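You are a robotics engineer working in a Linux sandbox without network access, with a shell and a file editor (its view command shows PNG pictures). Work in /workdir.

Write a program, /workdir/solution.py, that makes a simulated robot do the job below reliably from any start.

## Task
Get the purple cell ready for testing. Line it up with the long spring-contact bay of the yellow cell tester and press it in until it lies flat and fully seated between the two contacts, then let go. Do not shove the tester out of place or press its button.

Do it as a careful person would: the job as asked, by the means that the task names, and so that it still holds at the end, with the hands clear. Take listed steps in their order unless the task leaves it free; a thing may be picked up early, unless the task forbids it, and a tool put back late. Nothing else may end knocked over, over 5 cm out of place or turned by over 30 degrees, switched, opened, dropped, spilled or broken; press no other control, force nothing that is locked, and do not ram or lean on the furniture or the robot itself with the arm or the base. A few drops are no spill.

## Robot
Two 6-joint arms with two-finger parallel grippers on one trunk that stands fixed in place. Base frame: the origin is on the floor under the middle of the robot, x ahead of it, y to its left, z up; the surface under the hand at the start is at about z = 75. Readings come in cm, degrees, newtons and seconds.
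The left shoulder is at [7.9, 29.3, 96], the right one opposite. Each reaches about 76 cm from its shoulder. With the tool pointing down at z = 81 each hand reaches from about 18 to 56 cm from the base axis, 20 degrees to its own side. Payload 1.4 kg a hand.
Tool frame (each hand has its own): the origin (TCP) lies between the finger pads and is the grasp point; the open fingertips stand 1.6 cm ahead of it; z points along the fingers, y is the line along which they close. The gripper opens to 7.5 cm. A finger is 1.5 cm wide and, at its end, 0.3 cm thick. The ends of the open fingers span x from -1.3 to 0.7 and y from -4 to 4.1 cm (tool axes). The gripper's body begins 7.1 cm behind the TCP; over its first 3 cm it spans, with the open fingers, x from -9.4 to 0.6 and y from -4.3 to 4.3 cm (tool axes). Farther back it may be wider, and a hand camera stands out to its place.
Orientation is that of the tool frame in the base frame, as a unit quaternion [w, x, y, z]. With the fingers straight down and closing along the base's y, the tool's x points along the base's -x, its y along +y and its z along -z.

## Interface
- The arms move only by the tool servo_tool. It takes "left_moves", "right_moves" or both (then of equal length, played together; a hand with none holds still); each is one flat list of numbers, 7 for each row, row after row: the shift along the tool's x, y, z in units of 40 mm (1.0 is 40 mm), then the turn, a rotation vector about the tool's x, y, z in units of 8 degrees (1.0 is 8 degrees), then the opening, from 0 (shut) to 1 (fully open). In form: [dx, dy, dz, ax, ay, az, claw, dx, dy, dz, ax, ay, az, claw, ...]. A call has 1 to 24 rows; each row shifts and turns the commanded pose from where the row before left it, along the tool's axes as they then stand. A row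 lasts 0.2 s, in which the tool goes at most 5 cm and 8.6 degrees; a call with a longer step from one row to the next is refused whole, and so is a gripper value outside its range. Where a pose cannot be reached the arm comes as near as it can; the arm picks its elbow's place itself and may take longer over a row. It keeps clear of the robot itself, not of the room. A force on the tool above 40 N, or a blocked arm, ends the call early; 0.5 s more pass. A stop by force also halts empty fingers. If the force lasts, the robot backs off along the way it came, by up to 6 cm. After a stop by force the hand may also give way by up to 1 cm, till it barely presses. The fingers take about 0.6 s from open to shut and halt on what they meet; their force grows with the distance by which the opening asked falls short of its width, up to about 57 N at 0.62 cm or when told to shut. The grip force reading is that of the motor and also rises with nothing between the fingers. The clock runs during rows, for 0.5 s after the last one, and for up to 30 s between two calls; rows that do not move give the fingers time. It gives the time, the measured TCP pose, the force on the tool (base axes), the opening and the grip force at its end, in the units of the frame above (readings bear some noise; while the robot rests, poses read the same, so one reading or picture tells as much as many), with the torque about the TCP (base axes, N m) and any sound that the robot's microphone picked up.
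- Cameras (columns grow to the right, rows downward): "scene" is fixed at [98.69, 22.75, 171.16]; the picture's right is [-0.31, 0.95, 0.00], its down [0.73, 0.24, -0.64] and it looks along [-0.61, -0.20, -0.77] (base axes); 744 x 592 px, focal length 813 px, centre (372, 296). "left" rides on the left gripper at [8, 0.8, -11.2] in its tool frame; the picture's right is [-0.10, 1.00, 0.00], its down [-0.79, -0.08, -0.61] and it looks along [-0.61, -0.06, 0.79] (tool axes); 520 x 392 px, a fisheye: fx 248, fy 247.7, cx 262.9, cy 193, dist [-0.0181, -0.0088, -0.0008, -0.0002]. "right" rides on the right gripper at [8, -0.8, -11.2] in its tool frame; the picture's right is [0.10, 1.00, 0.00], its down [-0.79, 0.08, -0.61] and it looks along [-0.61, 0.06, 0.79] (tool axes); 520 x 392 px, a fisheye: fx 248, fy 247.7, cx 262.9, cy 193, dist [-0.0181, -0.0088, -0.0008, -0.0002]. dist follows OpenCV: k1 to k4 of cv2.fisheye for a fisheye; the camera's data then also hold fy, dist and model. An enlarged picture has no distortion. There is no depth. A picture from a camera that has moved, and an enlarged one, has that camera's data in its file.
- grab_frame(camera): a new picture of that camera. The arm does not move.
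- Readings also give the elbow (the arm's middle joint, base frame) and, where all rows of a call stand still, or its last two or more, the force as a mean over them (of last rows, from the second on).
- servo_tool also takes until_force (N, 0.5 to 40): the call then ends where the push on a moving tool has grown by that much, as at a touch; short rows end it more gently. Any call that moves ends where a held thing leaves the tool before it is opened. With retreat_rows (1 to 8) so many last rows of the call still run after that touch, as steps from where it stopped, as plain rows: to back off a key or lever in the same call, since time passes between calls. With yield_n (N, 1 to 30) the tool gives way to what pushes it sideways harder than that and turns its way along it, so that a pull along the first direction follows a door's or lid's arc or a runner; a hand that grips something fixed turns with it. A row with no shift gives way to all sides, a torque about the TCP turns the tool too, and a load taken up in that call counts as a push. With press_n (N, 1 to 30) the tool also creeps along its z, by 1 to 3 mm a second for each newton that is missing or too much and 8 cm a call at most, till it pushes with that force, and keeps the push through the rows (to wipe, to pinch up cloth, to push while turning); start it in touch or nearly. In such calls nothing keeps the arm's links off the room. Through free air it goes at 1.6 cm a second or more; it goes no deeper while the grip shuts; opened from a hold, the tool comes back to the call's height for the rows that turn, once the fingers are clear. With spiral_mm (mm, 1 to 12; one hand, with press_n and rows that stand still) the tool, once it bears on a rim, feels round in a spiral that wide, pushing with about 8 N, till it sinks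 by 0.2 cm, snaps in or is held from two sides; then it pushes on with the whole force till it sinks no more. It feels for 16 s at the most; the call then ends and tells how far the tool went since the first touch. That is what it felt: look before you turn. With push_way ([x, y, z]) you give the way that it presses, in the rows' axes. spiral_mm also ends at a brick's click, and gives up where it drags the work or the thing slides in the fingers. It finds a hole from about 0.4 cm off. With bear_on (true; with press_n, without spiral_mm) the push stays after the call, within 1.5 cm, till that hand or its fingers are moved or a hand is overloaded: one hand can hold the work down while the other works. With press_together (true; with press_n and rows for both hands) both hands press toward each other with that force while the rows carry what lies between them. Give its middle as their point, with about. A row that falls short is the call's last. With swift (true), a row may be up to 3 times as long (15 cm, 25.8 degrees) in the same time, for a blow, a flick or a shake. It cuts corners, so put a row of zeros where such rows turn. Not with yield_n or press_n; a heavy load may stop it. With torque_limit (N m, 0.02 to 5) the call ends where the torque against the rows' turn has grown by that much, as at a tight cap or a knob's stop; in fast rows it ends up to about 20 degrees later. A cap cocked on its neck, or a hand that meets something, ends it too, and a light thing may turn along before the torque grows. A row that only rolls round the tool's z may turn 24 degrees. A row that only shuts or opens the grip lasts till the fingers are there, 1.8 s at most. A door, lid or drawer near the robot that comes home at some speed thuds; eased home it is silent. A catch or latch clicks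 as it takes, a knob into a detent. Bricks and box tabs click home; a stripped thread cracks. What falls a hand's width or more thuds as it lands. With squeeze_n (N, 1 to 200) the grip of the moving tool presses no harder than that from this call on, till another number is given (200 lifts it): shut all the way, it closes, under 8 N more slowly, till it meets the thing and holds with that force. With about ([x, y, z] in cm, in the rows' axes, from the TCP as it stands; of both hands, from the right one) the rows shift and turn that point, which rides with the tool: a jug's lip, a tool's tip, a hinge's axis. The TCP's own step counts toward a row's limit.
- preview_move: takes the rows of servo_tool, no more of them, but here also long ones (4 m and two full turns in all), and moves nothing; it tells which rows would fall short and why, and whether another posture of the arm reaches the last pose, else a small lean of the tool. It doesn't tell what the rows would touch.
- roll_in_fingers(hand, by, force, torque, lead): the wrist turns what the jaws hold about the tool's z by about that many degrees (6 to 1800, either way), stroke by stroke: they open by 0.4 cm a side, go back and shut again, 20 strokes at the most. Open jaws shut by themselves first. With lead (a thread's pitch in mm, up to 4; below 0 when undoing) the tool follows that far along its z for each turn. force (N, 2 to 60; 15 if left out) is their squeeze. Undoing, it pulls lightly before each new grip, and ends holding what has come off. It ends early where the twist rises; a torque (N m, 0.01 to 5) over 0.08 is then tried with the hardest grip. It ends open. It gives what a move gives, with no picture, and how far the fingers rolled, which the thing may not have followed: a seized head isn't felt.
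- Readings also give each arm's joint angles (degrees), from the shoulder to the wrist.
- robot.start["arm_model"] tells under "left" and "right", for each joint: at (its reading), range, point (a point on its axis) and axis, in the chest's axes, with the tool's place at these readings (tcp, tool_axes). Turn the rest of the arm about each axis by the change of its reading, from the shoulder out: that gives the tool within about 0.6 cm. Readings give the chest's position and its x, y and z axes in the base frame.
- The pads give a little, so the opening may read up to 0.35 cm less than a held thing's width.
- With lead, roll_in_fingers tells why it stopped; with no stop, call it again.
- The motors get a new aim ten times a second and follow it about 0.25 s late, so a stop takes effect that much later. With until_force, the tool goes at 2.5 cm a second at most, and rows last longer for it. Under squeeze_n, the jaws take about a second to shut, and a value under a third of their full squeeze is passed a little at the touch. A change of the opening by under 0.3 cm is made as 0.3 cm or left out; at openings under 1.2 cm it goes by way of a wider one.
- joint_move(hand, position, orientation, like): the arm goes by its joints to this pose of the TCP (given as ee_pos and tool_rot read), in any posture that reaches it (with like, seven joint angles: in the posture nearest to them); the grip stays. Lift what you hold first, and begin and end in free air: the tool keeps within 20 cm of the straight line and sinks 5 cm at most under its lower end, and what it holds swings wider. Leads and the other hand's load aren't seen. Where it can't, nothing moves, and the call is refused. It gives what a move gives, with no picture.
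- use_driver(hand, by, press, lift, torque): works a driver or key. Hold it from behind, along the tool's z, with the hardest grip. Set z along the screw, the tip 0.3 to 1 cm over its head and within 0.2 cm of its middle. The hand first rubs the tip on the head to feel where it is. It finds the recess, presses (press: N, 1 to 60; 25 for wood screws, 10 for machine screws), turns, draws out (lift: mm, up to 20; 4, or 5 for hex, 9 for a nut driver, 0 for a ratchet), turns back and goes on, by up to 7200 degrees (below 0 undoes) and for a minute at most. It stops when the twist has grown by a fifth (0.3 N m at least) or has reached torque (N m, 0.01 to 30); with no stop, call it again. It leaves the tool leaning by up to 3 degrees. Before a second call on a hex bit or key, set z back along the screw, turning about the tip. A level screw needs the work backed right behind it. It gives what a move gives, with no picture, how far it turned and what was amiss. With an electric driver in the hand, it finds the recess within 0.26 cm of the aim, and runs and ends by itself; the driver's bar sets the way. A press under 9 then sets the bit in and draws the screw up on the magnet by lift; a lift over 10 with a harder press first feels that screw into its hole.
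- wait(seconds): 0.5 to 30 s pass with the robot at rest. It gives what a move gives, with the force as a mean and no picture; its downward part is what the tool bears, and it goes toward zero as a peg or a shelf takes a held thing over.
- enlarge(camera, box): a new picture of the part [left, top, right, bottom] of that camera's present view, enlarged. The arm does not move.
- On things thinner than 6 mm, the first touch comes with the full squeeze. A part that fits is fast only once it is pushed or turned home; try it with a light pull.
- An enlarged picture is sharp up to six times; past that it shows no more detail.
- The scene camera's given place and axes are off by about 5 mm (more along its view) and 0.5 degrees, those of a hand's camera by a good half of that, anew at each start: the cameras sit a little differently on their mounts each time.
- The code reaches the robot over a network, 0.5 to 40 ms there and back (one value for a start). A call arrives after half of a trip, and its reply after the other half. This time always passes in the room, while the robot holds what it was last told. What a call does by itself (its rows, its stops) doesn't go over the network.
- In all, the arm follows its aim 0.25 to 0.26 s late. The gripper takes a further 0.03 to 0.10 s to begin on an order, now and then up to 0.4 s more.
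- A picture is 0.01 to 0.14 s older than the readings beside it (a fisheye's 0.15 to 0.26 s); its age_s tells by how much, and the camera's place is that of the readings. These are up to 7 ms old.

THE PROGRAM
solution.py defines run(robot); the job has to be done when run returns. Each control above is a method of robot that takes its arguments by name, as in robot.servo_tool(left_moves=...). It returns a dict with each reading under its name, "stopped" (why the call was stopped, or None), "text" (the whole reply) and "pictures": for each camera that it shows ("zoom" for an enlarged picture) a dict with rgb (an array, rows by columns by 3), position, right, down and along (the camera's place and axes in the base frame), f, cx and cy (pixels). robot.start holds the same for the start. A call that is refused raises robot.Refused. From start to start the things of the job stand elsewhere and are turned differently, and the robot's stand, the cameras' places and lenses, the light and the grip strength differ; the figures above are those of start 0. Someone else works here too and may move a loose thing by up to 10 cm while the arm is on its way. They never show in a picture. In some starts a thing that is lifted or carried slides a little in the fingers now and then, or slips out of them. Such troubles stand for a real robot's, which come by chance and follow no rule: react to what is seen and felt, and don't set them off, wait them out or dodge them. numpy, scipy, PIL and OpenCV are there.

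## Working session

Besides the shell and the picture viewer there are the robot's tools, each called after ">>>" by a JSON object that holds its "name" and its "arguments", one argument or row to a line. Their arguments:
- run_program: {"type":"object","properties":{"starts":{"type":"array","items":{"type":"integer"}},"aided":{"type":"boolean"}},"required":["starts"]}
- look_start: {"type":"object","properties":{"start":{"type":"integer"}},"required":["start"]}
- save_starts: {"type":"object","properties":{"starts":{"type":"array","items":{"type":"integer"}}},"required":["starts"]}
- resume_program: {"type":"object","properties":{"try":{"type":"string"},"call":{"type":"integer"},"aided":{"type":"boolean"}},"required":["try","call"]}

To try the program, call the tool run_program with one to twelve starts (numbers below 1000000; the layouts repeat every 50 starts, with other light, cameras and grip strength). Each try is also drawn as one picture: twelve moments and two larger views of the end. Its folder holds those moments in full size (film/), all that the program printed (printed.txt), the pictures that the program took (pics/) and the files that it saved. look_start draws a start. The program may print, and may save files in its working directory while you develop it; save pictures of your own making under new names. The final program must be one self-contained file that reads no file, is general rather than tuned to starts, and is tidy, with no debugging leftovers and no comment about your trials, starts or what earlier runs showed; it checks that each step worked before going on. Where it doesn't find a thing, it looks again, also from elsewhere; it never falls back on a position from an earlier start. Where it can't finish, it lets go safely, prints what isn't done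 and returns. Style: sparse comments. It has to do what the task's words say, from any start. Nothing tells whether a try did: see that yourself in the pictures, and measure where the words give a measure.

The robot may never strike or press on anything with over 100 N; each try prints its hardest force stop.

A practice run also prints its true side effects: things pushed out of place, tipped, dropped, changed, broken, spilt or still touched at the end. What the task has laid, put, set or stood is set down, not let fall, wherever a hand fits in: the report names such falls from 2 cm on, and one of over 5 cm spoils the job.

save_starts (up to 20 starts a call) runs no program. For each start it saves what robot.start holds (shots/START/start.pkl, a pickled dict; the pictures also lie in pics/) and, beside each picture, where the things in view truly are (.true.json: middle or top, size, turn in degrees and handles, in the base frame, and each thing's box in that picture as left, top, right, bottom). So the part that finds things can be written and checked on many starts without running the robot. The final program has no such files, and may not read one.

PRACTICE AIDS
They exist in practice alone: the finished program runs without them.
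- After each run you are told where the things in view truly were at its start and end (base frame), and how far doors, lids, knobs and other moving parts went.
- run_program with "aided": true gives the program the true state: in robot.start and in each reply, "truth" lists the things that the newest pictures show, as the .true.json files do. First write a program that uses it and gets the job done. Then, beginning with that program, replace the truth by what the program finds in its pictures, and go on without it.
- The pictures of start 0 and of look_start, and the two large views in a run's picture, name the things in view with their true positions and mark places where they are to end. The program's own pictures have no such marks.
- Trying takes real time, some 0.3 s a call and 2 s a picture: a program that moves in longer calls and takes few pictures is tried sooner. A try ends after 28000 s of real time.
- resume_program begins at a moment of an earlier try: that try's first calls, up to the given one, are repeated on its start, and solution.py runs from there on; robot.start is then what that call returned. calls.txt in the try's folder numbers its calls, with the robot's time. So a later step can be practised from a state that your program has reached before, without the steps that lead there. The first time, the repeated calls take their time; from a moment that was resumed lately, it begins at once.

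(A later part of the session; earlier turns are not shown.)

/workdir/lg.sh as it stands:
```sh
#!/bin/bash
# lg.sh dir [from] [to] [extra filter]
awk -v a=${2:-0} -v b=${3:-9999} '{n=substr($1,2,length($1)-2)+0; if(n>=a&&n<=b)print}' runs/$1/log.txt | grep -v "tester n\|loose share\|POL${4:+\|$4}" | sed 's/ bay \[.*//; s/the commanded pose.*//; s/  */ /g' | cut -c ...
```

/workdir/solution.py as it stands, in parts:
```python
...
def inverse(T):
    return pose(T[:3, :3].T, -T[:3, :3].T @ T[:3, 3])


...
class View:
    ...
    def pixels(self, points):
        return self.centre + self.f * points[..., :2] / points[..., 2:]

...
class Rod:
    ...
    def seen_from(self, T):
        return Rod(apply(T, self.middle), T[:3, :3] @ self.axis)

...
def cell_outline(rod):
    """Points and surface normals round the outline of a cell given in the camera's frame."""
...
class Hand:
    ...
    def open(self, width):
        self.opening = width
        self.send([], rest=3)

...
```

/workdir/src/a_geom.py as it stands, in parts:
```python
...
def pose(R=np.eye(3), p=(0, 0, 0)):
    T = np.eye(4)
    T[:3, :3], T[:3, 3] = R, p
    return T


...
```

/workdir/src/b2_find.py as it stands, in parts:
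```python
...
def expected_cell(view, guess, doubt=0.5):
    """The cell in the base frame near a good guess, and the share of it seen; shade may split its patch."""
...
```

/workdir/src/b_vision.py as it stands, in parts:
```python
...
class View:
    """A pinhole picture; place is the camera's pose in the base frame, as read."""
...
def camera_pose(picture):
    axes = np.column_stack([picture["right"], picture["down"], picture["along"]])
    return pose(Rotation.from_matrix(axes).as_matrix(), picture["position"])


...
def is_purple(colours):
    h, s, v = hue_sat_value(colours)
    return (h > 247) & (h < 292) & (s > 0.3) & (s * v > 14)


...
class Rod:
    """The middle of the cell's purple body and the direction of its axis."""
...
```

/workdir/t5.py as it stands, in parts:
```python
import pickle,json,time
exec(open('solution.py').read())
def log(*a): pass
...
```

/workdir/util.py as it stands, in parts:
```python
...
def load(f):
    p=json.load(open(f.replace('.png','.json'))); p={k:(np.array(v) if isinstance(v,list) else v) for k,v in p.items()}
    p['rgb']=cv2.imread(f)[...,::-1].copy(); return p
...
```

View /workdir/pics/m.png

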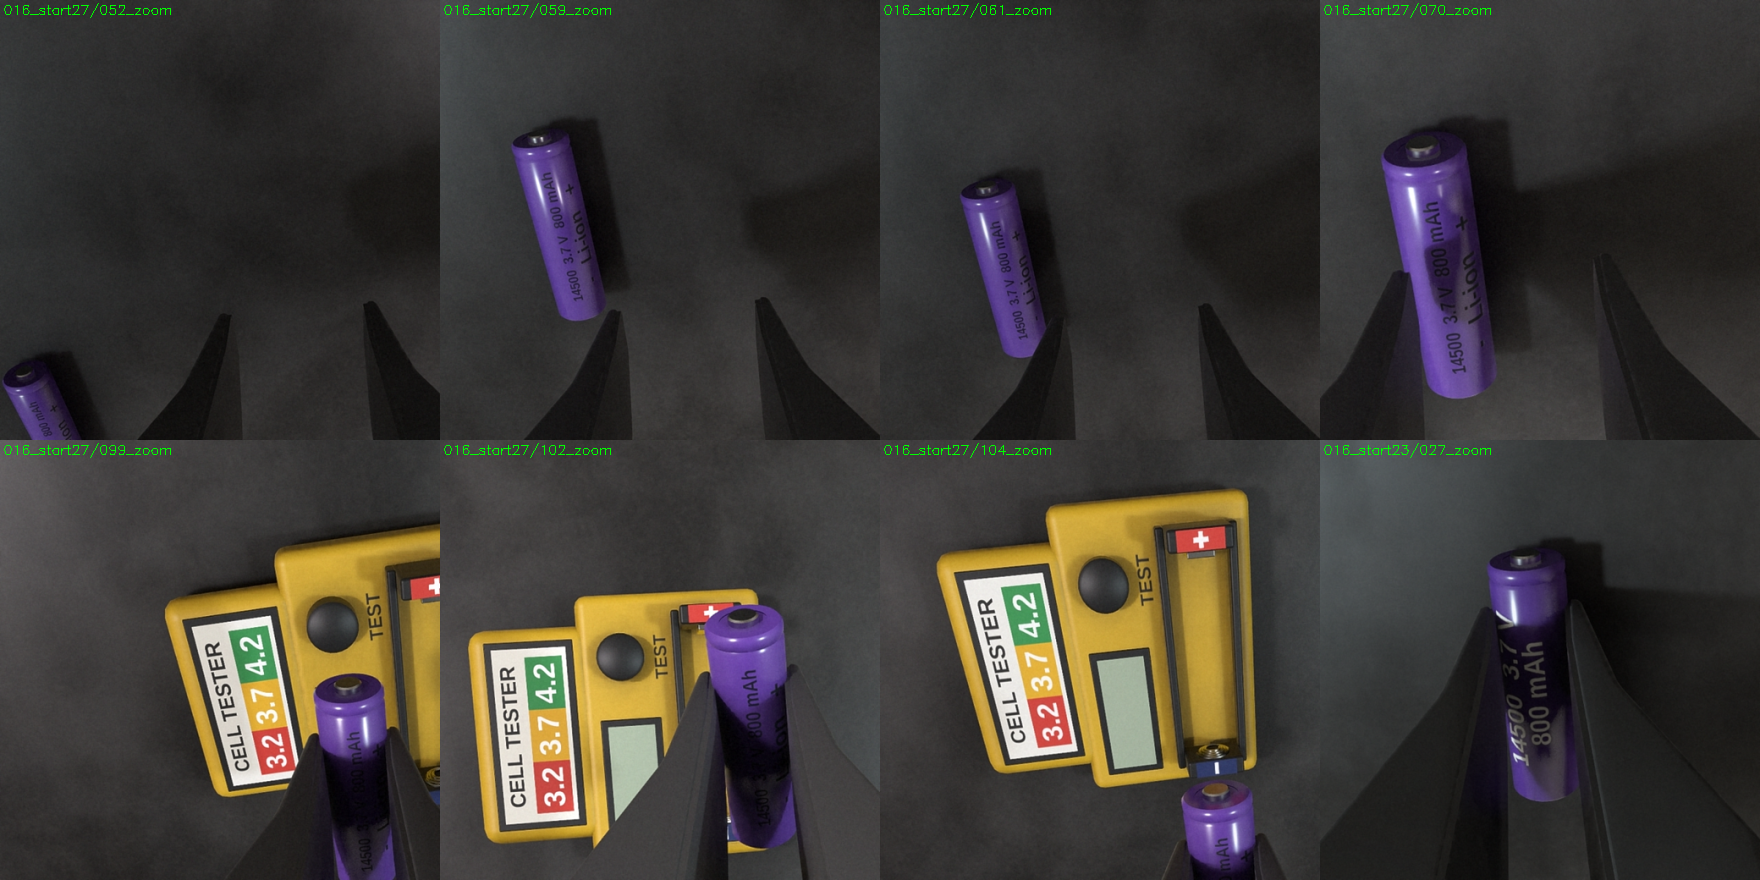

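```bash
cd /workdir && cat runs/016_start23/pics/027_zoom.json | head -c 600; echo; ls runs/016_start23/pics | head -12 | tr '\n' ' '; cat > ds.py <<'EOF'
import pickle,json,glob,re,os,sys
exec(open('solution.py').read())
def log(*a): pass
def POL(*a): pass
def pic(f):
    j=json.load(open(f[:-4]+'.json')); j['rgb']=cv2.imread(f)[...,::-1]; return j
def samples(run):
    """(call, file, tool pose or None, log lines of that call)"""
    calls=[int(l.split()[0]) for l in open(run+'/calls.txt') if 'enlarge' in l]
    files=sorted(glob.glob(run+'/pics/*.json')); zooms=[f for f in files if 'zoom' in f]
    L={}
    for l in open(run+'/log.txt'):
        m=re.match(r'\[(\d+)\] (.*)',l)
        if m: L.setdefault(int(m[1]),[]).append(m[2])
    for c,z in zip(calls,zooms): yield c,z[:-5]+'.png',L.get(c,[])
def vec(s): return [np.array(x.split(),float) for x in re.findall(r'\[([-\d\. e]+)\]',s)]
def draw(view,rods,patch=None,text=''):
    im=np.clip(view.rgb*1.3,0,255).astype(np.uint8)[...,::-1].copy()
    if patch is not None: cv2.polylines(im,[cv2.convexHull(patch.astype(np.int32))],True,(255,255,0))
    for rod,col in zip(rods,((0,0,255),(0,255,0),(0,255,255))):
        for p in view.pixels(cell_outline(rod.seen_from(inverse(view.place)))[0]): cv2.circle(im,tuple(int(v) for v in np.clip(p,-9,2000)),1,col,-1)
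    cv2.putText(im,text,(3,18),0,.6,(0,255,0),1); return cv2.resize(im,(400,400),interpolation=cv2.INTER_AREA)
def sheet(T,cols=5,out='pics/m.png'):
    while len(T)%cols: T.append(0*T[0])
    cv2.imwrite(out,np.vstack([np.hstack(T[i:i+cols]) for i in range(0,len(T),cols)]))
EOF
python - <<'EOF'
exec(open('/workdir/ds.py').read())
import json
for f in ('000_left','026_left','025_left','024_left'):
    p=f'runs/016_start23/pics/{f}.json'
    if os.path.exists(p): print(f,open(p).read()[:420])
for r in sorted(glob.glob('runs/016*')):
    H=[(c,vec(l)[0],vec(l)[1],l.split()[-2]) for c,f,ls in samples(r) for l in ls if l.strip().startswith('held')]
    print(r,len(H),[(c,s) for c,m,a,s in H if float(s)<.5])
EOF
```

```text
{"position": [37.54, -18.19, 89.51], "right": [-0.7608, 0.6159, -0.2046], "down": [0.4712, 0.741, 0.4785], "along": [0.4463, 0.2677, -0.8539], "f": 914.5, "cx": 255.4, "cy": 323.4, "age_s": 0.233}
000_left.json 000_left.png 000_right.json 000_right.png 000_scene.json 000_scene.png 001_zoom.json 001_zoom.png 002_zoom.json 002_zoom.png 003_zoom.json 003_zoom.png 000_left {"position": [23.72, 11.47, 106.38], "right": [0.0965, 0.9954, 0.004], "down": [0.7822, -0.0783, 0.618], "along": [0.6154, -0.0565, -0.7861], "f": 248.0, "cx": 262.9, "cy": 193.0, "fy": 247.7, "dist": [-0.0181, -0.0088, -0.0008, -0.0002], "model": "fisheye", "age_s": 0.237}
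runs/016_start1 12 [(73, '0.49'), (75, '0.49'), (79, '0.48')]
runs/016_start23 11 [(23, '0.24'), (93, '0.48')]
runs/016_start27 9 [(84, '0.34'), (90, '0.0')]
runs/016_start3 10 [(39, '0.45')]
runs/016_start36 75 [(70, '0.49'), (82, '0.48'), (90, '0.47'), (94, '0.49'), (110, '0.49'), (113, '0.48'), (119, '0.47'), (125, '0.49'), (131, '0.49'), (153, '0.49'), (159, '0.49'), (179, '0.49'), (181, '0.48'), (183, '0.49'), (207, '0.42'), (212, '0.42'), (214, '0.43'), (216, '0.43'), (218, '0.47'), (220, '0.41'), (222, '0.41'), (224, '0.48'), (226, '0.47')]
runs/016_start5 7 []
```

```bash
cd /workdir && ./lg.sh 016_start36 33 215 "down\|held\| cell " | cut -c1-150 | head -90
```

```text
[41] tester [56.46 0.61 75. ] [0.71 0.7 0. ]
[42] plan left 1 0 0 None
[58] shut 1.31 [-0.05 0.04 -0.31]
[62] carry 1.0 -16 0.5286483538650237
[64] at [-0.8 0.23 4.54] [-0. -1.61 1.03] lead [-0.08 -0.09 -1.09 -0.04 -0.35 -0.48] -0.57 TRUE [-0.71 0.28 4.7 ] yaw 44.0
[66] at [-0.2 -0.27 4.9 ] [ 0. -0.56 0.63] lead [-0.09 0.89 -1.04 0.16 0.71 -0.03] -0.03 TRUE [-0.07 -0.21 5. ] yaw 45.0
[68] at [ 0.12 -0.21 4.62] [0. 0.28 0.3 ] lead [-0.06 1.36 -1.02 0.37 0.65 0.28] 1.02 TRUE [ 0.21 -0.21 4.8 ] yaw 45.0
[70] at [-0.14 -0.01 3.18] [-0. -6.05 1.06] lead [-0.01 1.12 -1.17 0.64 0.66 0.36] 1.14 TRUE [0.14 0.14 3.7 ] yaw 45.0
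[72] at [0.64 0.3 3.89] [ 0. 5.34 -1.26] lead [ 0.22 1.08 -1.21 0.6 0.44 0.22] -0.15 TRUE [0.71 0.28 4. ] yaw 47.0
[74] at [-0.88 -0.15 3.82] [0. 0.94 0.02] lead [-0.44 -1.08 -0.49 -0.17 -0.43 -0.45] -2.05 TRUE [-0.78 -0.07 4. ] yaw 45.0
[76] at [ 0.21 -0.13 4.12] [-0. 0.35 -0.31] lead [-0.29 -0.79 -0.83 0.42 -0.52 -0.38] -1.47 TRUE [ 0.28 -0.14 4.3 ] yaw 46.0
[78] at [ 0.13 -0.17 4.1 ] [-0. -0.02 0.11] lead [-0.16 0.65 -0.11 0.05 -0.46 -0.17] 1.29 TRUE [ 0.28 -0.14 4.2 ] yaw 45.0
[80] at [ 0.14 -0.03 3.77] [-0. -0.02 0.07] lead [-0.05 0.9 -0.3 0.26 0.29 0.05] 0.94 TRUE [ 0.28 -0. 3.9 ] yaw 45.0
[82] at [-0.14 0.07 3.33] [-0. -5.63 1.03] lead [-0.1 0.19 -0.17 -0.1 -0.37 0.12] -0.25 TRUE [0.14 0.14 3.8 ] yaw 45.0
[84] at [0.26 0.01 3.75] [-0. -0.26 -0.38] lead [ 0.17 0.38 -0.3 0.08 0.49 0.04] 0.08 TRUE [0.49 0.07 4.2 ] yaw 47.0
[86] at [0.19 0.16 3.86] [-0. 3.28 -0.62] lead [ 0.05 -0.07 -0.2 -0.15 -0.29 -0.09] 0.41 TRUE [0.35 0.21 4.1 ] yaw 46.0
[88] at [-0.66 -0.19 3.68] [-0. 0.8 0.44] lead [-0.35 0.09 -0.56 0.22 -0.38 -0.25] -0.28 TRUE [-0.57 -0.14 3.9 ] yaw 45.0
[90] at [-0.05 0.03 3.27] [ 0. -4.5 0.59] lead [-0.27 -0.04 -0.43 0.14 -0.35 -0.33] -0.42 TRUE [0.21 0.07 3.7 ] yaw 46.0
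[92] at [0.8 0.3 3.87] [-0. 3.89 -0.67] lead [ 0.16 0.02 -0.7 0.2 0.29 0.04] -0.84 TRUE [0.85 0.28 4. ] yaw 46.0
[94] at [-0.58 -0.17 3.66] [ 0. -4.97 0.81] lead [-0.01 -0.76 -0.66 0.04 -0.03 0.1 ] -1.64 TRUE [-0.28 -0. 4.2 ] yaw 46.0
[96] at [ 0.28 -0.03 4.23] [-0. 5.09 -0.78] lead [ 0.09 0.81 -0.81 0.4 0.51 0.02] 0.51 TRUE [ 0.42 -0. 4.4 ] yaw 46.0
[98] at [-0.65 -0.22 3.72] [0. 0.7 0.29] lead [-0.29 0.77 -0.89 0.71 -0.25 -0.21] 0.54 TRUE [-0.57 -0.14 3.9 ] yaw 45.0
[100] at [-0.09 0.02 3.35] [-0. -5.65 0.96] lead [-0.23 0.52 -0.17 -0.06 -0.29 -0.06] 0.84 TRUE [0.21 0.07 3.8 ] yaw 45.0
[102] at [0.76 0.21 3.98] [ 0. 4.2 -0.76] lead [ 0.19 0.33 0.33 -0.52 0.21 0.24] 0.94 TRUE [0.85 0.28 4.2 ] yaw 47.0
[104] at [-0.64 -0.2 3.41] [-0. -3.5 0.58] lead [-0.06 -1. -0.2 0.35 -0.18 -0.05] -1.36 TRUE [-0.35 -0.07 3.9 ] yaw 46.0
[106] at [0.48 0.27 3.98] [-0. 4.18 -0.96] lead [ 0.17 -1.02 0.02 -0.19 0.39 -0.13] -1.39 TRUE [0.57 0.28 4.1 ] yaw 47.0
[108] at [-0.64 -0.22 3.89] [-0. 0.73 0.31] lead [-0.31 -0.88 0.04 -0.15 -0.62 -0.34] -1.24 TRUE [-0.57 -0.14 4. ] yaw 45.0
[110] at [-0.34 0.02 3.15] [ 0. -5.98 1.11] lead [-0.3 0.67 -0.44 0.14 -0.2 -0.15] 0.89 TRUE [-0. 0.14 3.7 ] yaw 45.0
[110] blocked -0.34073507872887404 3.1461800115192915
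[113] at [-0.36 0.12 3.32] [-0. -6.16 0.99] lead [-0.1 -1.14 -0.35 0.2 -0.03 -0.13] -2.11 TRUE [-0.07 0.21 3.8 ] yaw 45.0
[115] at [0.23 0.12 4.23] [ 0. 5.48 -0.6 ] lead [ 0.09 -1.05 -0.06 -0.26 0.51 -0.03] -1.92 TRUE [0.28 0.14 4.3 ] yaw 46.0
[117] at [-0.62 -0.09 3.79] [-0. 0.17 0.21] lead [-0.27 0.56 -0.01 -0.4 -0.37 -0.24] 0.39 TRUE [-0.49 -0.07 3.9 ] yaw 45.0
[119] at [-0.13 -0.02 3.3 ] [-0. -5.62 0.68] lead [-0.18 0.65 0.04 -0.47 -0.32 -0.28] 1.13 TRUE [0.21 0.07 3.8 ] yaw 46.0
[121] at [0.76 0.04 3.98] [ 0. 4.8 -0.62] lead [ 0.22 0.47 0.35 -0.38 0.48 0.19] 0.48 TRUE [0.78 0.07 4.1 ] yaw 46.0
[123] at [-0.67 -0.16 3.52] [0. 0.06 0.37] lead [-0.15 0.47 -0.08 0.12 -0.25 0.12] 0.79 TRUE [-0.57 -0.14 3.7 ] yaw 45.0
[125] at [-0.34 0.06 3.18] [-0. -4.91 0.58] lead [-0.33 0.31 0.08 -0.23 -0.42 -0.16] 0.31 TRUE [-0.07 0.21 3.7 ] yaw 46.0
[127] at [0.81 0.31 3.74] [ 0. 4.37 -1.13] lead [ 0.25 0.32 -0.3 0.04 0.68 0.03] -0.04 TRUE [0.92 0.35 3.9 ] yaw 47.0
[129] at [-0.51 -0.06 3.75] [-0. 0.41 0.06] lead [ 0.02 -1.12 -0.28 0.01 -0.17 -0.11] -1.66 TRUE [-0.42 -0. 3.9 ] yaw 45.0
[131] at [-0.47 -0.22 3.44] [-0. -4.95 0.86] lead [-0.3 0.35 0.36 -0.3 -0.47 -0.47] 0.57 TRUE [-0.21 -0.07 4. ] yaw 45.0
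[133] at [0.82 0.35 3.52] [ 0. 1.97 -0.62] lead [ 0.26 0.51 -0.48 0.25 0.39 0.1 ] 0.6 TRUE [0.99 0.42 3.9 ] yaw 47.0
[135] at [-0.14 0.07 3.64] [-0. 0.76 0.25] lead [ 0.16 -1.12 -0.6 0.4 -0.27 0.12] -1.81 TRUE [-0. 0.14 4. ] yaw 46.0
[137] at [-0.11 0.12 3.71] [-0. 1.58 -0.07] lead [ 0.11 -0.52 -0.57 -0.01 0.48 0.21] -0.97 TRUE [0.07 0.21 4. ] yaw 46.0
[139] at [0.03 0.04 3.89] [-0. 3.18 -0.38] lead [-0.05 -0.39 -0.41 -0.11 0.49 0.15] -0.61 TRUE [0.07 0.07 4. ] yaw 46.0
[141] at [-0.58 -0.14 3.36] [ 0. -2.29 0.73] lead [-0.29 -0.53 -0.45 0.03 -0.21 0.08] -1.51 TRUE [-0.35 -0.07 3.7 ] yaw 45.0
[143] at [0.09 0.01 3.49] [-0. -2.49 0.07] lead [-0.14 -0.57 -0.31 -0.09 0.32 -0.09] -1.18 TRUE [0.35 0.07 4. ] yaw 46.0
[145] at [0.2 0.02 3.84] [ 0. 2.4 -0.63] lead [-0.01 -0.25 -0.56 0.31 -0.1 0.08] -0.81 TRUE [ 0.28 -0. 4. ] yaw 46.0
[147] at [-0.15 -0.04 3.49] [ 0. -3.22 0.52] lead [-0.04 -0.12 -0.39 -0. -0.27 -0.28] -0.48 TRUE [0.07 0.07 4. ] yaw 46.0
[149] at [0.49 0.1 4.06] [ 0. 4.37 -0.55] lead [ 0.3 -0.19 -0.03 -0.2 0.65 0.03] -0.64 TRUE [0.57 0.14 4.2 ] yaw 46.0
[151] at [-0.72 -0.24 3.78] [-0. 0.57 0.45] lead [-0.14 -0.19 0.06 -0.21 -0.24 0.05] -0.43 TRUE [-0.64 -0.21 3.9 ] yaw 45.0
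[153] at [-0.23 -0.1 3.29] [-0. -5.26 0.72] lead [-0.31 -0.21 0.08 -0.11 -0.65 -0.14] -0.27 TRUE [0.07 0.07 3.8 ] yaw 46.0
[155] at [0.95 0.41 3.88] [-0. 5.47 -1.29] lead [ 0.32 -0.35 0.08 -0.22 0.48 0.02] -0.63 TRUE [0.99 0.42 4. ] yaw 47.0
[157] at [-0.72 -0.15 3.61] [ 0. -0.23 0.55] lead [-0.07 -1.15 -0.19 0.16 -0.2 -0.13] -1.57 TRUE [-0.64 -0.07 3.8 ] yaw 45.0
[159] at [-0.47 -0.12 3.29] [-0. -5.91 1.21] lead [-0.25 -1.07 -0.23 0.12 0.24 -0.07] -2.07 TRUE [-0.14 0. 3.8 ] yaw 45.0
[161] at [0.86 0.23 4. ] [ 0. 3.9 -0.64] lead [ 0.27 -0.89 -0.4 0.16 0.55 0.34] -1.58 TRUE [0.99 0.28 4.2 ] yaw 47.0
[163] at [-0.26 -0.09 4.26] [ 0. 1.65 -0.23] lead [ 0.01 -1.03 0.14 -0.36 -0.39 0.26] -1.55 TRUE [-0.14 0. 4.4 ] yaw 46.0
[165] at [-0.73 -0.41 3.71] [-0. -5.06 1. ] lead [-0.32 1.03 -0.19 0.32 -0.4 -0.11] 1.61 TRUE [-0.42 -0.28 4.2 ] yaw 45.0
[167] at [0.78 0.47 3.8 ] [ 0. 4.33 -1.16] lead [ 0.16 0.55 -0.11 -0.01 0.48 0.05] 0.92 TRUE [0.78 0.49 3.9 ] yaw 47.0
[169] at [-0.55 0.06 3.76] [0. 0.45 0.27] lead [-0.12 -0.76 -0.79 0.42 -0.28 -0.07] -1.99 TRUE [-0.42 0.14 3.9 ] yaw 45.0
[171] at [-0.22 -0.19 3.69] [ 0. 4.25 -1.07] lead [-0.34 0.74 -0.77 0.52 -0.39 -0.23] 0.51 TRUE [-0.14 -0.14 3.9 ] yaw 47.0
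[173] at [-0.03 0.11 3.47] [ 0. -0.74 -0.11] lead [-0.3 -1.04 -0.71 0.46 -0.46 -0.41] -2.35 TRUE [0.14 0.14 3.7 ] yaw 46.0
[175] at [-0.03 -0.09 3.2 ] [-0. -1.32 0.05] lead [-0.09 0.55 -0.04 0.02 -0.1 -0.17] 1.02 TRUE [ 0.14 -0. 3.5 ] yaw 46.0
[177] at [0.02 0.01 2.9 ] [ 0. -0.13 -0.06] lead [-0.03 0.71 -0.03 -0.06 -0.16 -0.08] 1.24 TRUE [ 0.14 -0. 3.1 ] yaw 46.0
[179] at [ 0. -0.11 2.74] [ 0. -0.45 0.02] lead [ 0.02 0.91 -0.03 0.09 -0.02 0.06] 1.66 TRUE [ 0.21 -0.07 3. ] yaw 46.0
[181] at [ 0.02 -0.11 2.76] [ 0. -0.27 0. ] lead [ 0. 0.87 0.49 -0.23 0.02 0.03] 2.78 TRUE [ 0.21 -0.07 3. ] yaw 46.0
[183] at [-0.02 -0.13 2.7 ] [-0. -0.71 -0. ] lead [-0.03 1.27 0.09 0.25 -0.03 -0.02] 3.1 TRUE [ 0.21 -0.07 3. ] yaw 46.0
[189] on tester [-0.03 -0.03 2.5 ] [0.98 0.02 0.22] 0.76 TRUE [ 0.07 -0.07 2.5 ] yaw 46.0
[192] tester [56.47 0.61 75. ] [ 0.71 0.7 -0. ]
[193] plan left 1 -16 0 None
[195] on tester [-0.08 -0.06 2.4 ] [0.98 0.02 0.2 ] 0.94 TRUE [ 0.07 -0.07 2.5 ] yaw 46.0
[197] on tester [-0.02 -0.02 2.52] [0.98 0.02 0.22] 0.93 TRUE [ 0.07 -0.07 2.5 ] yaw 46.0
[206] shut 1.31 [-0.12 0.02 -0.04]
[210] carry 1.0 -16 1.4465461926190422
[212] at [-0.15 0.93 3.42] [ 0. -0.58 -9.77] lead [-0.11 -0.99 -0.77 0.21 -0.24 -0.15] -2.62 TRUE [-0.15 0.98 3.5 ] yaw 46.0
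[214] at [-0.16 0.03 3.95] [-0. 0.03 0.03] lead [-0.23 -0.92 -0.82 0.16 -0.22 -0.39] -1.89 TRUE [-0.14 -0.02 4. ] yaw 36.0
```

```bash
cd /workdir && python - <<'EOF'
exec(open('/workdir/ds.py').read())
run='runs/016_start23'
v=View(pic(run+'/pics/027_zoom.png'))
raws=sorted(glob.glob(run+'/pics/02[0-6]_left.json')); print(raws)
raw=camera_pose(json.load(open(raws[-1])))
mount=pose(np.array([[-0.10,1,0],[-.79,-.08,-.61],[-.61,-.06,.79]]).T,[8,.8,-11.2]); mount[:3,:3]=Rotation.from_matrix(mount[:3,:3]).as_matrix()
tool=raw@inverse(mount)
g=Rod([-.3,0,1.05],[1,0,.14]).seen_from(tool)
r,s=expected_cell(v,g,.3); print(r.seen_from(inverse(tool)).middle,r.seen_from(inverse(tool)).axis,s)
a=draw(v,[g,r]); m=cv2.resize((is_purple(v.smooth)*255).astype(np.uint8),(400,400))
sheet([a,np.dstack([m]*3)],2)
EOF
```

```text
[]Traceback (most recent call last):
  File "<stdin>", line 5, in <module>
IndexError: list index out of range
```

View /workdir/pics/m.png

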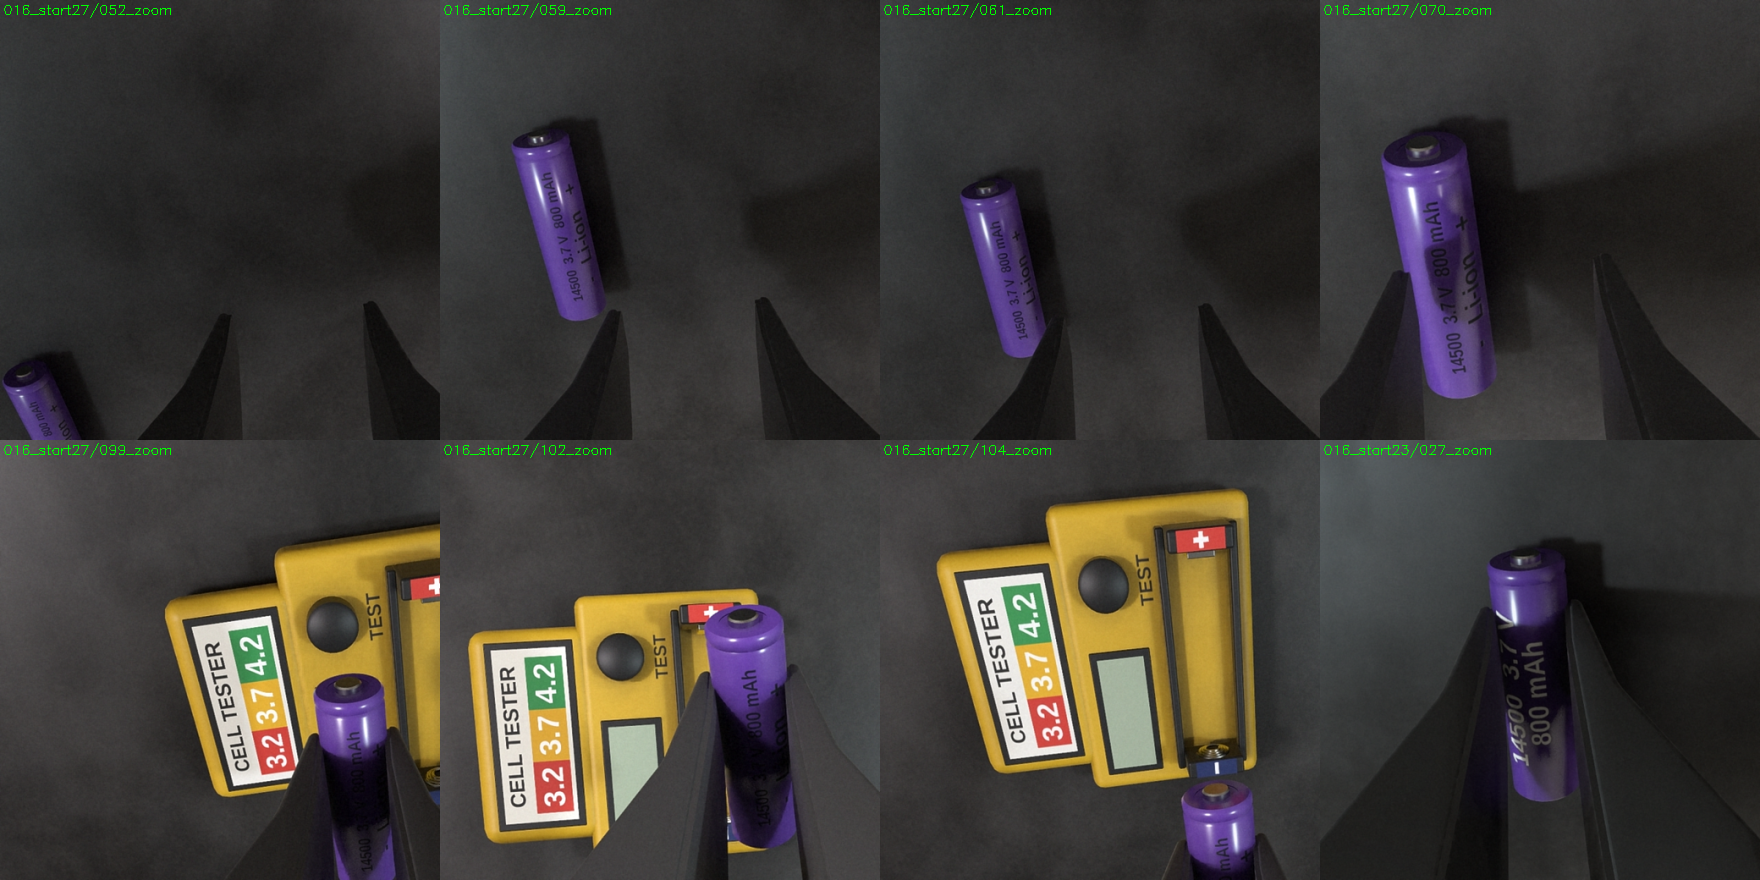

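```bash
cd /workdir && ls runs/016_start23/pics | grep json | sed -n 8,50p | tr '\n' ' '; python - <<'EOF'
exec(open('/workdir/ds.py').read())
run='runs/016_start36'
T=[]
for c,f,ls in samples(run):
    if c in (59,62,68,70,72,177,183,214):
        v=View(pic(f)); im=np.clip(v.rgb*1.4,0,255).astype(np.uint8)[...,::-1].copy(); cv2.putText(im,str(c),(3,18),0,.6,(0,255,0),1); T.append(cv2.resize(im,(480,480))); print(c,f,[l for l in ls if 'held' in l])
sheet(T,4)
EOF
```

```text
009_zoom.json 027_zoom.json 033_zoom.json 034_zoom.json 035_zoom.json 037_zoom.json 040_zoom.json 042_zoom.json 057_zoom.json 061_zoom.json 063_zoom.json 079_zoom.json 080_zoom.json 081_zoom.json 086_zoom.json 088_zoom.json 098_zoom.json 101_zoom.json 105_zoom.json 108_zoom.json 110_zoom.json 112_zoom.json 114_zoom.json 121_zoom.json 134_zoom.json 59 runs/016_start36/pics/069_zoom.png ['  held [-0.65  0.15  0.68] [ 1.   -0.01  0.01] 0.53 1.31']
62 runs/016_start36/pics/073_zoom.png ['  held [-0.62  0.15  0.66] [ 1.   -0.01  0.01] 0.56 1.31']
68 runs/016_start36/pics/080_zoom.png ['  held [-0.68  0.16  0.75] [ 1.   -0.01  0.03] 0.6 1.3']
70 runs/016_start36/pics/082_zoom.png ['  held [-0.93  0.09  1.15] [ 0.99 -0.02  0.14] 0.49 1.3']
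72 runs/016_start36/pics/084_zoom.png ['  held [-0.72  0.12  0.8 ] [ 1.   -0.    0.04] 0.56 1.3']
177 runs/016_start36/pics/201_zoom.png ['  held [-0.72  0.11  0.96] [ 1.   -0.   -0.03] 0.5 1.3']
183 runs/016_start36/pics/208_zoom.png ['  held [-0.82  0.07  1.03] [ 1.   -0.   -0.02] 0.49 1.3']
214 runs/016_start36/pics/242_zoom.png ['  held [-0.53  0.18  0.66] [ 1.   -0.01  0.03] 0.43 1.3']
```

View /workdir/pics/m.png

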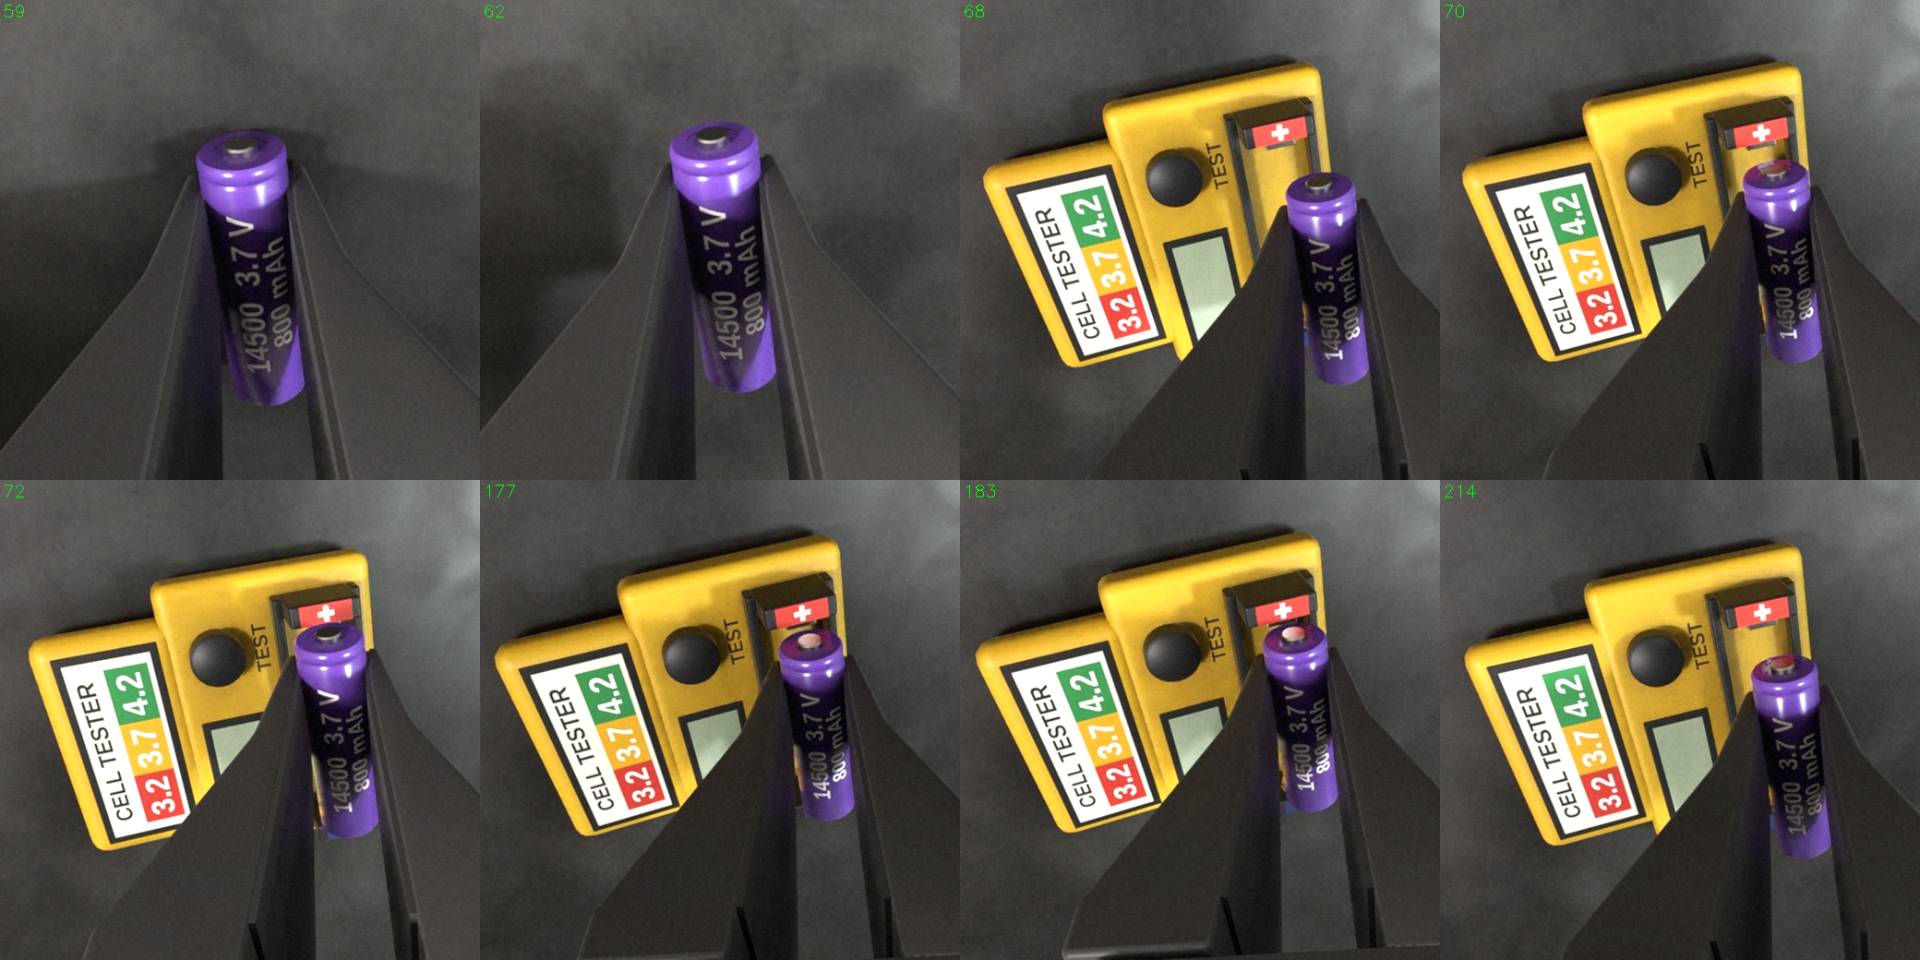

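```bash
cd /workdir && python - <<'EOF'
exec(open('/workdir/ds.py').read())
for r in sorted(glob.glob('runs/016*')+glob.glob('runs/014*')):
    tm={int(l.split()[0]):float(l.split()[1]) for l in open(r+'/calls.txt') if l[0].isdigit()}
    out=[]
    for l in open(r+'/log.txt'):
        m=re.match(r'\[(\d+)\] (.*)',l)
        if not m: continue
        c=int(m[1])
        if m[2].startswith('shut'): out.append(f'\n   SHUT@{tm[c]:.0f}')
        if m[2].startswith('STOPPED'): out.append(f'DROP@{tm[c]:.0f}')
        if m[2].strip().startswith('held'):
            mid,ax=vec(m[2])[:2]; a=[np.arctan2(*( (mid+k*2.43*ax-[8,0,-11.2])[[0,2]]*[-1,1]))*14 for k in (1,-1)]
            out.append(f'{a[0]:.2f}/{a[1]:.2f}')
    print(r,' '.join(out)[:900])
EOF
```

```text
runs/014_start10 
   SHUT@22 10.36/6.47 10.17/6.33 9.83/6.18 9.81/6.12 9.83/6.15 9.82/6.12 9.82/6.14 9.82/6.11 9.83/6.13
runs/014_start23 
   SHUT@19 6.33/10.11 6.35/10.12 6.35/10.12
runs/014_start27 
runs/014_start3 
   SHUT@16 6.23/9.97 6.30/9.99 6.30/9.99
runs/014_start4 
   SHUT@23 9.83/6.10 9.84/6.12 9.71/5.90 9.71/5.89 9.70/5.89 9.71/5.87 9.70/5.87 9.68/5.88 9.70/5.89 9.67/5.91
runs/014_start8 
   SHUT@20 10.68/6.87 10.66/6.84 10.67/6.84 10.67/6.85 10.68/6.86 10.67/6.85 10.70/6.85 10.70/6.84 10.79/6.81 10.81/6.83 10.82/6.81 10.81/6.80 10.80/6.79 10.78/6.79 10.79/6.82 10.79/6.81 10.78/6.86
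runs/016_start1 
   SHUT@23 10.00/6.15 9.99/6.15 9.99/6.12 
   SHUT@72 6.21/10.09 6.22/10.07 6.18/10.06 6.16/10.04 6.16/10.04 6.16/10.05 6.19/10.08 6.20/10.07 6.20/10.08 DROP@106
runs/016_start23 
   SHUT@23 6.36/10.50 DROP@27 
   SHUT@50 5.99/9.84 5.98/9.84 6.01/9.87 
   SHUT@87 6.45/10.23 6.48/10.26 6.45/10.10 6.46/10.12 6.45/10.11 6.46/10.12 6.48/10.13
runs/016_start27 
   SHUT@20 6.44/10.24 6.37/10.18 6.44/10.21 
   SHUT@80 6.37/10.15 6.37/10.15 6.28/10.44 6.46/10.23 6.86/7.61 6.86/7.61
runs/016_start3 
   SHUT@20 6.19/9.92 6.15/9.90 6.00/9.79 5.99/9.79 6.02/9.79 6.03/9.81 6.02/9.82 6.01/9.81 6.02/9.81 6.03/9.84
runs/016_start36 
   SHUT@19 10.04/6.25 9.45/6.07 8.83/6.17 
   SHUT@65 6.74/10.52 6.72/10.52 6.71/10.52 6.74/10.55 6.71/10.53 6.65/10.59 6.71/10.54 6.67/10.49 6.71/10.52 6.71/10.51 6.72/10.52 6.66/10.59 6.66/10.57 6.69/10.55 6.74/10.56 6.64/10.56 6.70/10.54 6.64/10.55 6.72/10.53 6.72/10.53 6.65/10.58 6.69/10.55 6.67/10.58 6.71/10.53 6.71/10.51 6.64/10.56 6.66/10.58 6.74/10.55 6.73/10.54 6.64/10.56 6.70/10.54 6.71/10.53 6.64/10.57 6.71/10.54 6.74/10.56 6.65/10.58 6.64/10.53 6.67/10.55 6.69/10.53 6.70/10.53 6.70/10.57 6.66/10.57 6.76/10.57 6.66/10.56 6.73/10.54 6.74/10.55 6.65/10.58 6.73/10.54 6.70/10.51 6.65/10.57 6.68/10.55 6.72/10.54 6.66/10.59 6.70/10.54 6.70/10.54 6.72/10.33 6.73/10.36 6.71/10.36 6.72/10.35 6.77/10.40 6.77/10.38 6.76/10.38 
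   SHUT@184 6.59/10.50 6.60/10.48 6.63/10.47 6.62/10.49 6.60/10.48 6.63/10.49 6.58/10.46 6.60/10.47 6.60/10.49 6.61/10.51 DROP@218 DROP@237
runs/016_start5 
   SHUT@21 6.29/10.23 6.28/10.22 6.28/10.22 6.27/10.21 6.30/10.21 6.29/10.21 6.28/10.21
```

```bash
cd /workdir && ./lg.sh 016_start1 72 120 "down\| cell " | cut -c1-150; ./lg.sh 016_start36 214 290 "down\|held \[\| cell \[" | cut -c1-150;  ./lg.sh 016_start36 0 42 "down" | cut -c1-150
```

```text
[73] held [-0.22 0.1 1.05] [ 1. -0.01 0.02] 0.49 1.29
[73] at [0.07 0.07 3.45] [ 0. -0.5 0.22] lead [-0.01 0.67 0.29 -0.41 0.37 0.02] 1.58 TRUE [0.07 0.07 3.6 ] yaw 45.0
[75] held [-0.27 0.11 1.07] [ 1. -0.01 0.03] 0.49 1.29
[75] at [-0. 0.02 3.36] [ 0. -1.2 0.34] lead [ 0.02 0.25 0.04 -0.25 -0.09 0.3 ] 0.15 TRUE [0. 0. 3.5] yaw 45.0
[77] held [-0.22 0.12 0.99] [ 1. -0.01 0.01] 0.57 1.29
[77] at [0. 0.14 2.87] [-0. -0.54 0.23] lead [ 0.02 0.52 0.36 -0.95 0.09 0.11] 1.43 TRUE [-0. 0.14 2.9 ] yaw 45.0
[79] held [-0.26 0.13 1.04] [ 1. -0. 0.02] 0.48 1.29
[79] at [-0.04 0.03 2.35] [ 0. -1.2 0.79] lead [-0.04 0.38 0.57 -1.15 0.03 0.02] 1.1 TRUE [-0.07 0.07 2.5 ] yaw 45.0
[85] on tester [-0.05 -0.02 2.46] [ 1. -0. 0.] 0.7 TRUE [0. 0. 2.5] yaw 45.0
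[88] astride [0.02 0.13 0.74] 0.94 TRUE [0. 0. 2.5] yaw 45.0
[89] touch [ 0.06 0.12 -0.32] [-0.02 1.08 -0.44 -0.05 0.07 -0.12] 0.9 TRUE [0. 0. 2.2] yaw 45.0
[90] pushed [-0.16 0.35 -1.27] [-0.04 2.99 5.88 5.72 -1.24 1.11] 13.04 snap 0.98 TRUE [0. 0. 1.9] yaw 45.0
[91] STOPPED stopped in row 11 (left hand): the held thing left the tool; 
[91] TROUBLE the left arm was stopped: stopped in row 11 (left hand): the held thing left the tool; 
[95] tester [59.88 3.03 75. ] [ 0.71 0.71 -0. ]
[96] plan left 1 -20 0 None
[98] on tester [-0.03 0.03 1.9 ] [ 1. -0. 0.01] 0.74 TRUE [0. 0. 1.9] yaw 45.0
[100] on tester [-0.02 0.03 1.92] [ 1. -0.01 0.01] 0.76 TRUE [0. 0. 1.9] yaw 45.0
[101] on tester [-0.01 0.04 1.93] [ 1. -0.01 0.01] 0.77 TRUE [0. 0. 1.9] yaw 45.0
[105] astride [0.05 0.12 0.68] 0.98 TRUE [0. 0. 1.9] yaw 45.0
[106] touch [ 0.16 -0.09 0.34] [ 0.02 1.13 -0.24 0.09 0.03 0.19] 0.6 TRUE [0. 0. 1.9] yaw 45.0
[107] pushed [-0.11 0.29 -0.66] [-0.07 2.72 6.85 5.57 -1.33 1.16] 13.94 0.88 TRUE [ 0. -0.14 1.9 ] yaw 45.0
[112] on tester [-0.03 -0.01 1.88] [ 1. -0. 0.] 0.62 TRUE [0. 0. 1.9] yaw 45.0
[214] at [-0.16 0.03 3.95] [-0. 0.03 0.03] lead [-0.23 -0.92 -0.82 0.16 -0.22 -0.39] -1.89 TRUE [-0.14 -0.02 4. ] yaw 36.0
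[216] at [-0.06 0.02 4.03] [ 0. 0.38 -0.05] lead [-0.14 -0.52 -0.64 -0.03 0.23 -0.33] -1.34 TRUE [0. 0. 4.1] yaw 36.0
[218] at [-0.01 -0.24 4.12] [-0. 0.25 0.07] lead [-0.22 0.8 -0.11 -0.25 -0.39 -0.37] 0.78 TRUE [ 0.04 -0.28 4.2 ] yaw 36.0
[220] at [-0.07 -0.07 3.58] [-0. 0.06 0.1 ] lead [-0.28 0.86 -0.32 0. -0.4 -0.3 ] 0.89 TRUE [-0.06 -0.08 3.7 ] yaw 36.0
[222] at [ 0.01 -0.08 3.56] [-0. 0.52 0.02] lead [-0.08 0.39 -0.65 0.52 0.14 -0.25] -0.08 TRUE [ 0.02 -0.14 3.6 ] yaw 36.0
[224] at [-0.04 -0.01 3.34] [0. 0. 0.5] lead [-0.1 0.94 -0.47 0.12 0.01 -0.06] 1.21 TRUE [0. 0. 3.5] yaw 36.0
[226] at [-0.07 0.07 2.52] [-0. -0.27 0.63] lead [-0.01 0.44 0.07 -0.25 0.13 -0.15] 0.71 TRUE [-0.08 0.06 2.6 ] yaw 36.0
[232] on tester [-0.07 -0.08 2.46] [ 1. -0.01 0.01] 0.51 TRUE [-0.06 -0.08 2.5 ] yaw 35.0
[236] astride [0.05 0.08 0.39] 1.01 TRUE [-0.06 -0.08 2.5 ] yaw 35.0
[237] touch [ 0.07 -0.09 0.07] [-0.15 1.43 -0.92 0.71 -0.17 -0.13] 2.5 TRUE [-0.06 -0.08 2.5 ] yaw 35.0
[238] pushed [-0.28 0.36 -1.08] [-0.2 3.52 4.94 5.19 -1.74 0.85] 12.31 snap 0.95 TRUE [-0.06 -0.08 1.9 ] yaw 36.0
[239] STOPPED stopped in row 13 (left hand): the held thing left the tool; 
[239] TROUBLE the left arm was stopped: stopped in row 13 (left hand): the held thing left the tool; 
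[243] tester [56.39 0.56 75. ] [ 0.81 0.58 -0. ]
[244] plan left 1 -12 8 None
[246] on tester [-0.05 -0. 1.94] [1. 0.01 0.06] 0.84 TRUE [0. 0. 1.9] yaw 36.0
[248] on tester [-0.06 -0.01 1.93] [1. 0.01 0.05] 0.84 TRUE [0. 0. 1.9] yaw 36.0
[249] on tester [-0.02 -0. 1.96] [1. 0. 0.03] 0.83 TRUE [0. 0. 1.9] yaw 36.0
[253] astride [-0.05 0.21 0.61] 1.03 TRUE [0. 0. 1.9] yaw 36.0
[254] touch [ 0.05 0.02 -0.2 ] [-0.05 0.88 0.44 -0.48 -0.12 0.1 ] 1.9 TRUE [0. 0. 1.9] yaw 36.0
[255] pushed [-0.11 0.03 -0.61] [ 0.01 2.74 7.87 3.06 -3.21 1.03] 15.13 0.95 TRUE [ 0.08 -0.06 1.8 ] yaw 36.0
[256] STOPPED stopped in row 11 (left hand): the held thing left the tool; 
[256] TROUBLE the left arm was stopped: stopped in row 11 (left hand): the held thing left the tool; 
[260] tester [56.46 0.5 75. ] [ 0.81 0.58 -0. ]
[261] plan left 1 -12 8 None
[263] on tester [-0.05 -0.01 1.92] [1. 0. 0.04] 0.75 TRUE [0. 0. 1.9] yaw 36.0
[265] on tester [-0.03 -0. 1.95] [1. 0. 0.03] 0.78 TRUE [0. 0. 1.9] yaw 36.0
[266] on tester [-0.14 -0.01 1.92] [0.99 0.02 0.11] 0.79 TRUE [0. 0. 1.9] yaw 36.0
[271] astride [-0.08 0.18 0.4 ] 0.96 TRUE [0. 0. 1.9] yaw 36.0
[272] touch [-0.06 0.13 0.04] [-0.17 0.92 -0.23 -0.45 0.21 -0.24] 1.0 TRUE [0. 0. 1.9] yaw 36.0
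[273] pushed [-0.32 0.13 -0.64] [-0.14 3.35 5.4 4.77 -2.61 0.73] 12.3 0.98 TRUE [ 0.02 -0.14 1.9 ] yaw 36.0
[278] on tester [0. 0. 1.97] [1. 0. 0.02] 0.68 TRUE [ 0.08 -0.06 1.9 ] yaw 36.0
[2] tester [56.46 0.61 75. ] [ 0.71 0.7 -0. ]
[3] cell [ 44.09 -13.19 75.79] [ 0.79 -0.62 -0.03] 2.4
[6] plan right -1 0 0 (array([36.06, -9.15, 75.7 ]), array([ 0.71, 0.7 , -0. ]))
[8] cell [ 44.07 -12.45 75.86] [ 0.73 -0.68 0.04] 3.6
[10] cell [ 43.89 -12.41 75.85] [ 0.73 -0.68 0.01] 5.0
[18] shut 1.3 [ 0.07 -0.02 -0.03]
[19] held [-0.29 -0.02 1.07] [-1. -0. 0.01] 0.65 1.3
[22] held [-0.3 -0.04 1.85] [-0.99 -0.01 0.13] 0.65 1.27
[22] carry -1.0 0 -7.664425749385906
[24] held [-0.11 0.04 2.11] [-0.93 0.03 0.37] 0.57 1.27
[41] tester [56.46 0.61 75. ] [0.71 0.7 0. ]
[42] cell [37.11 -9.84 75.94] [0.66 0.75 0.01] 6.0
[42] plan left 1 0 0 None
```

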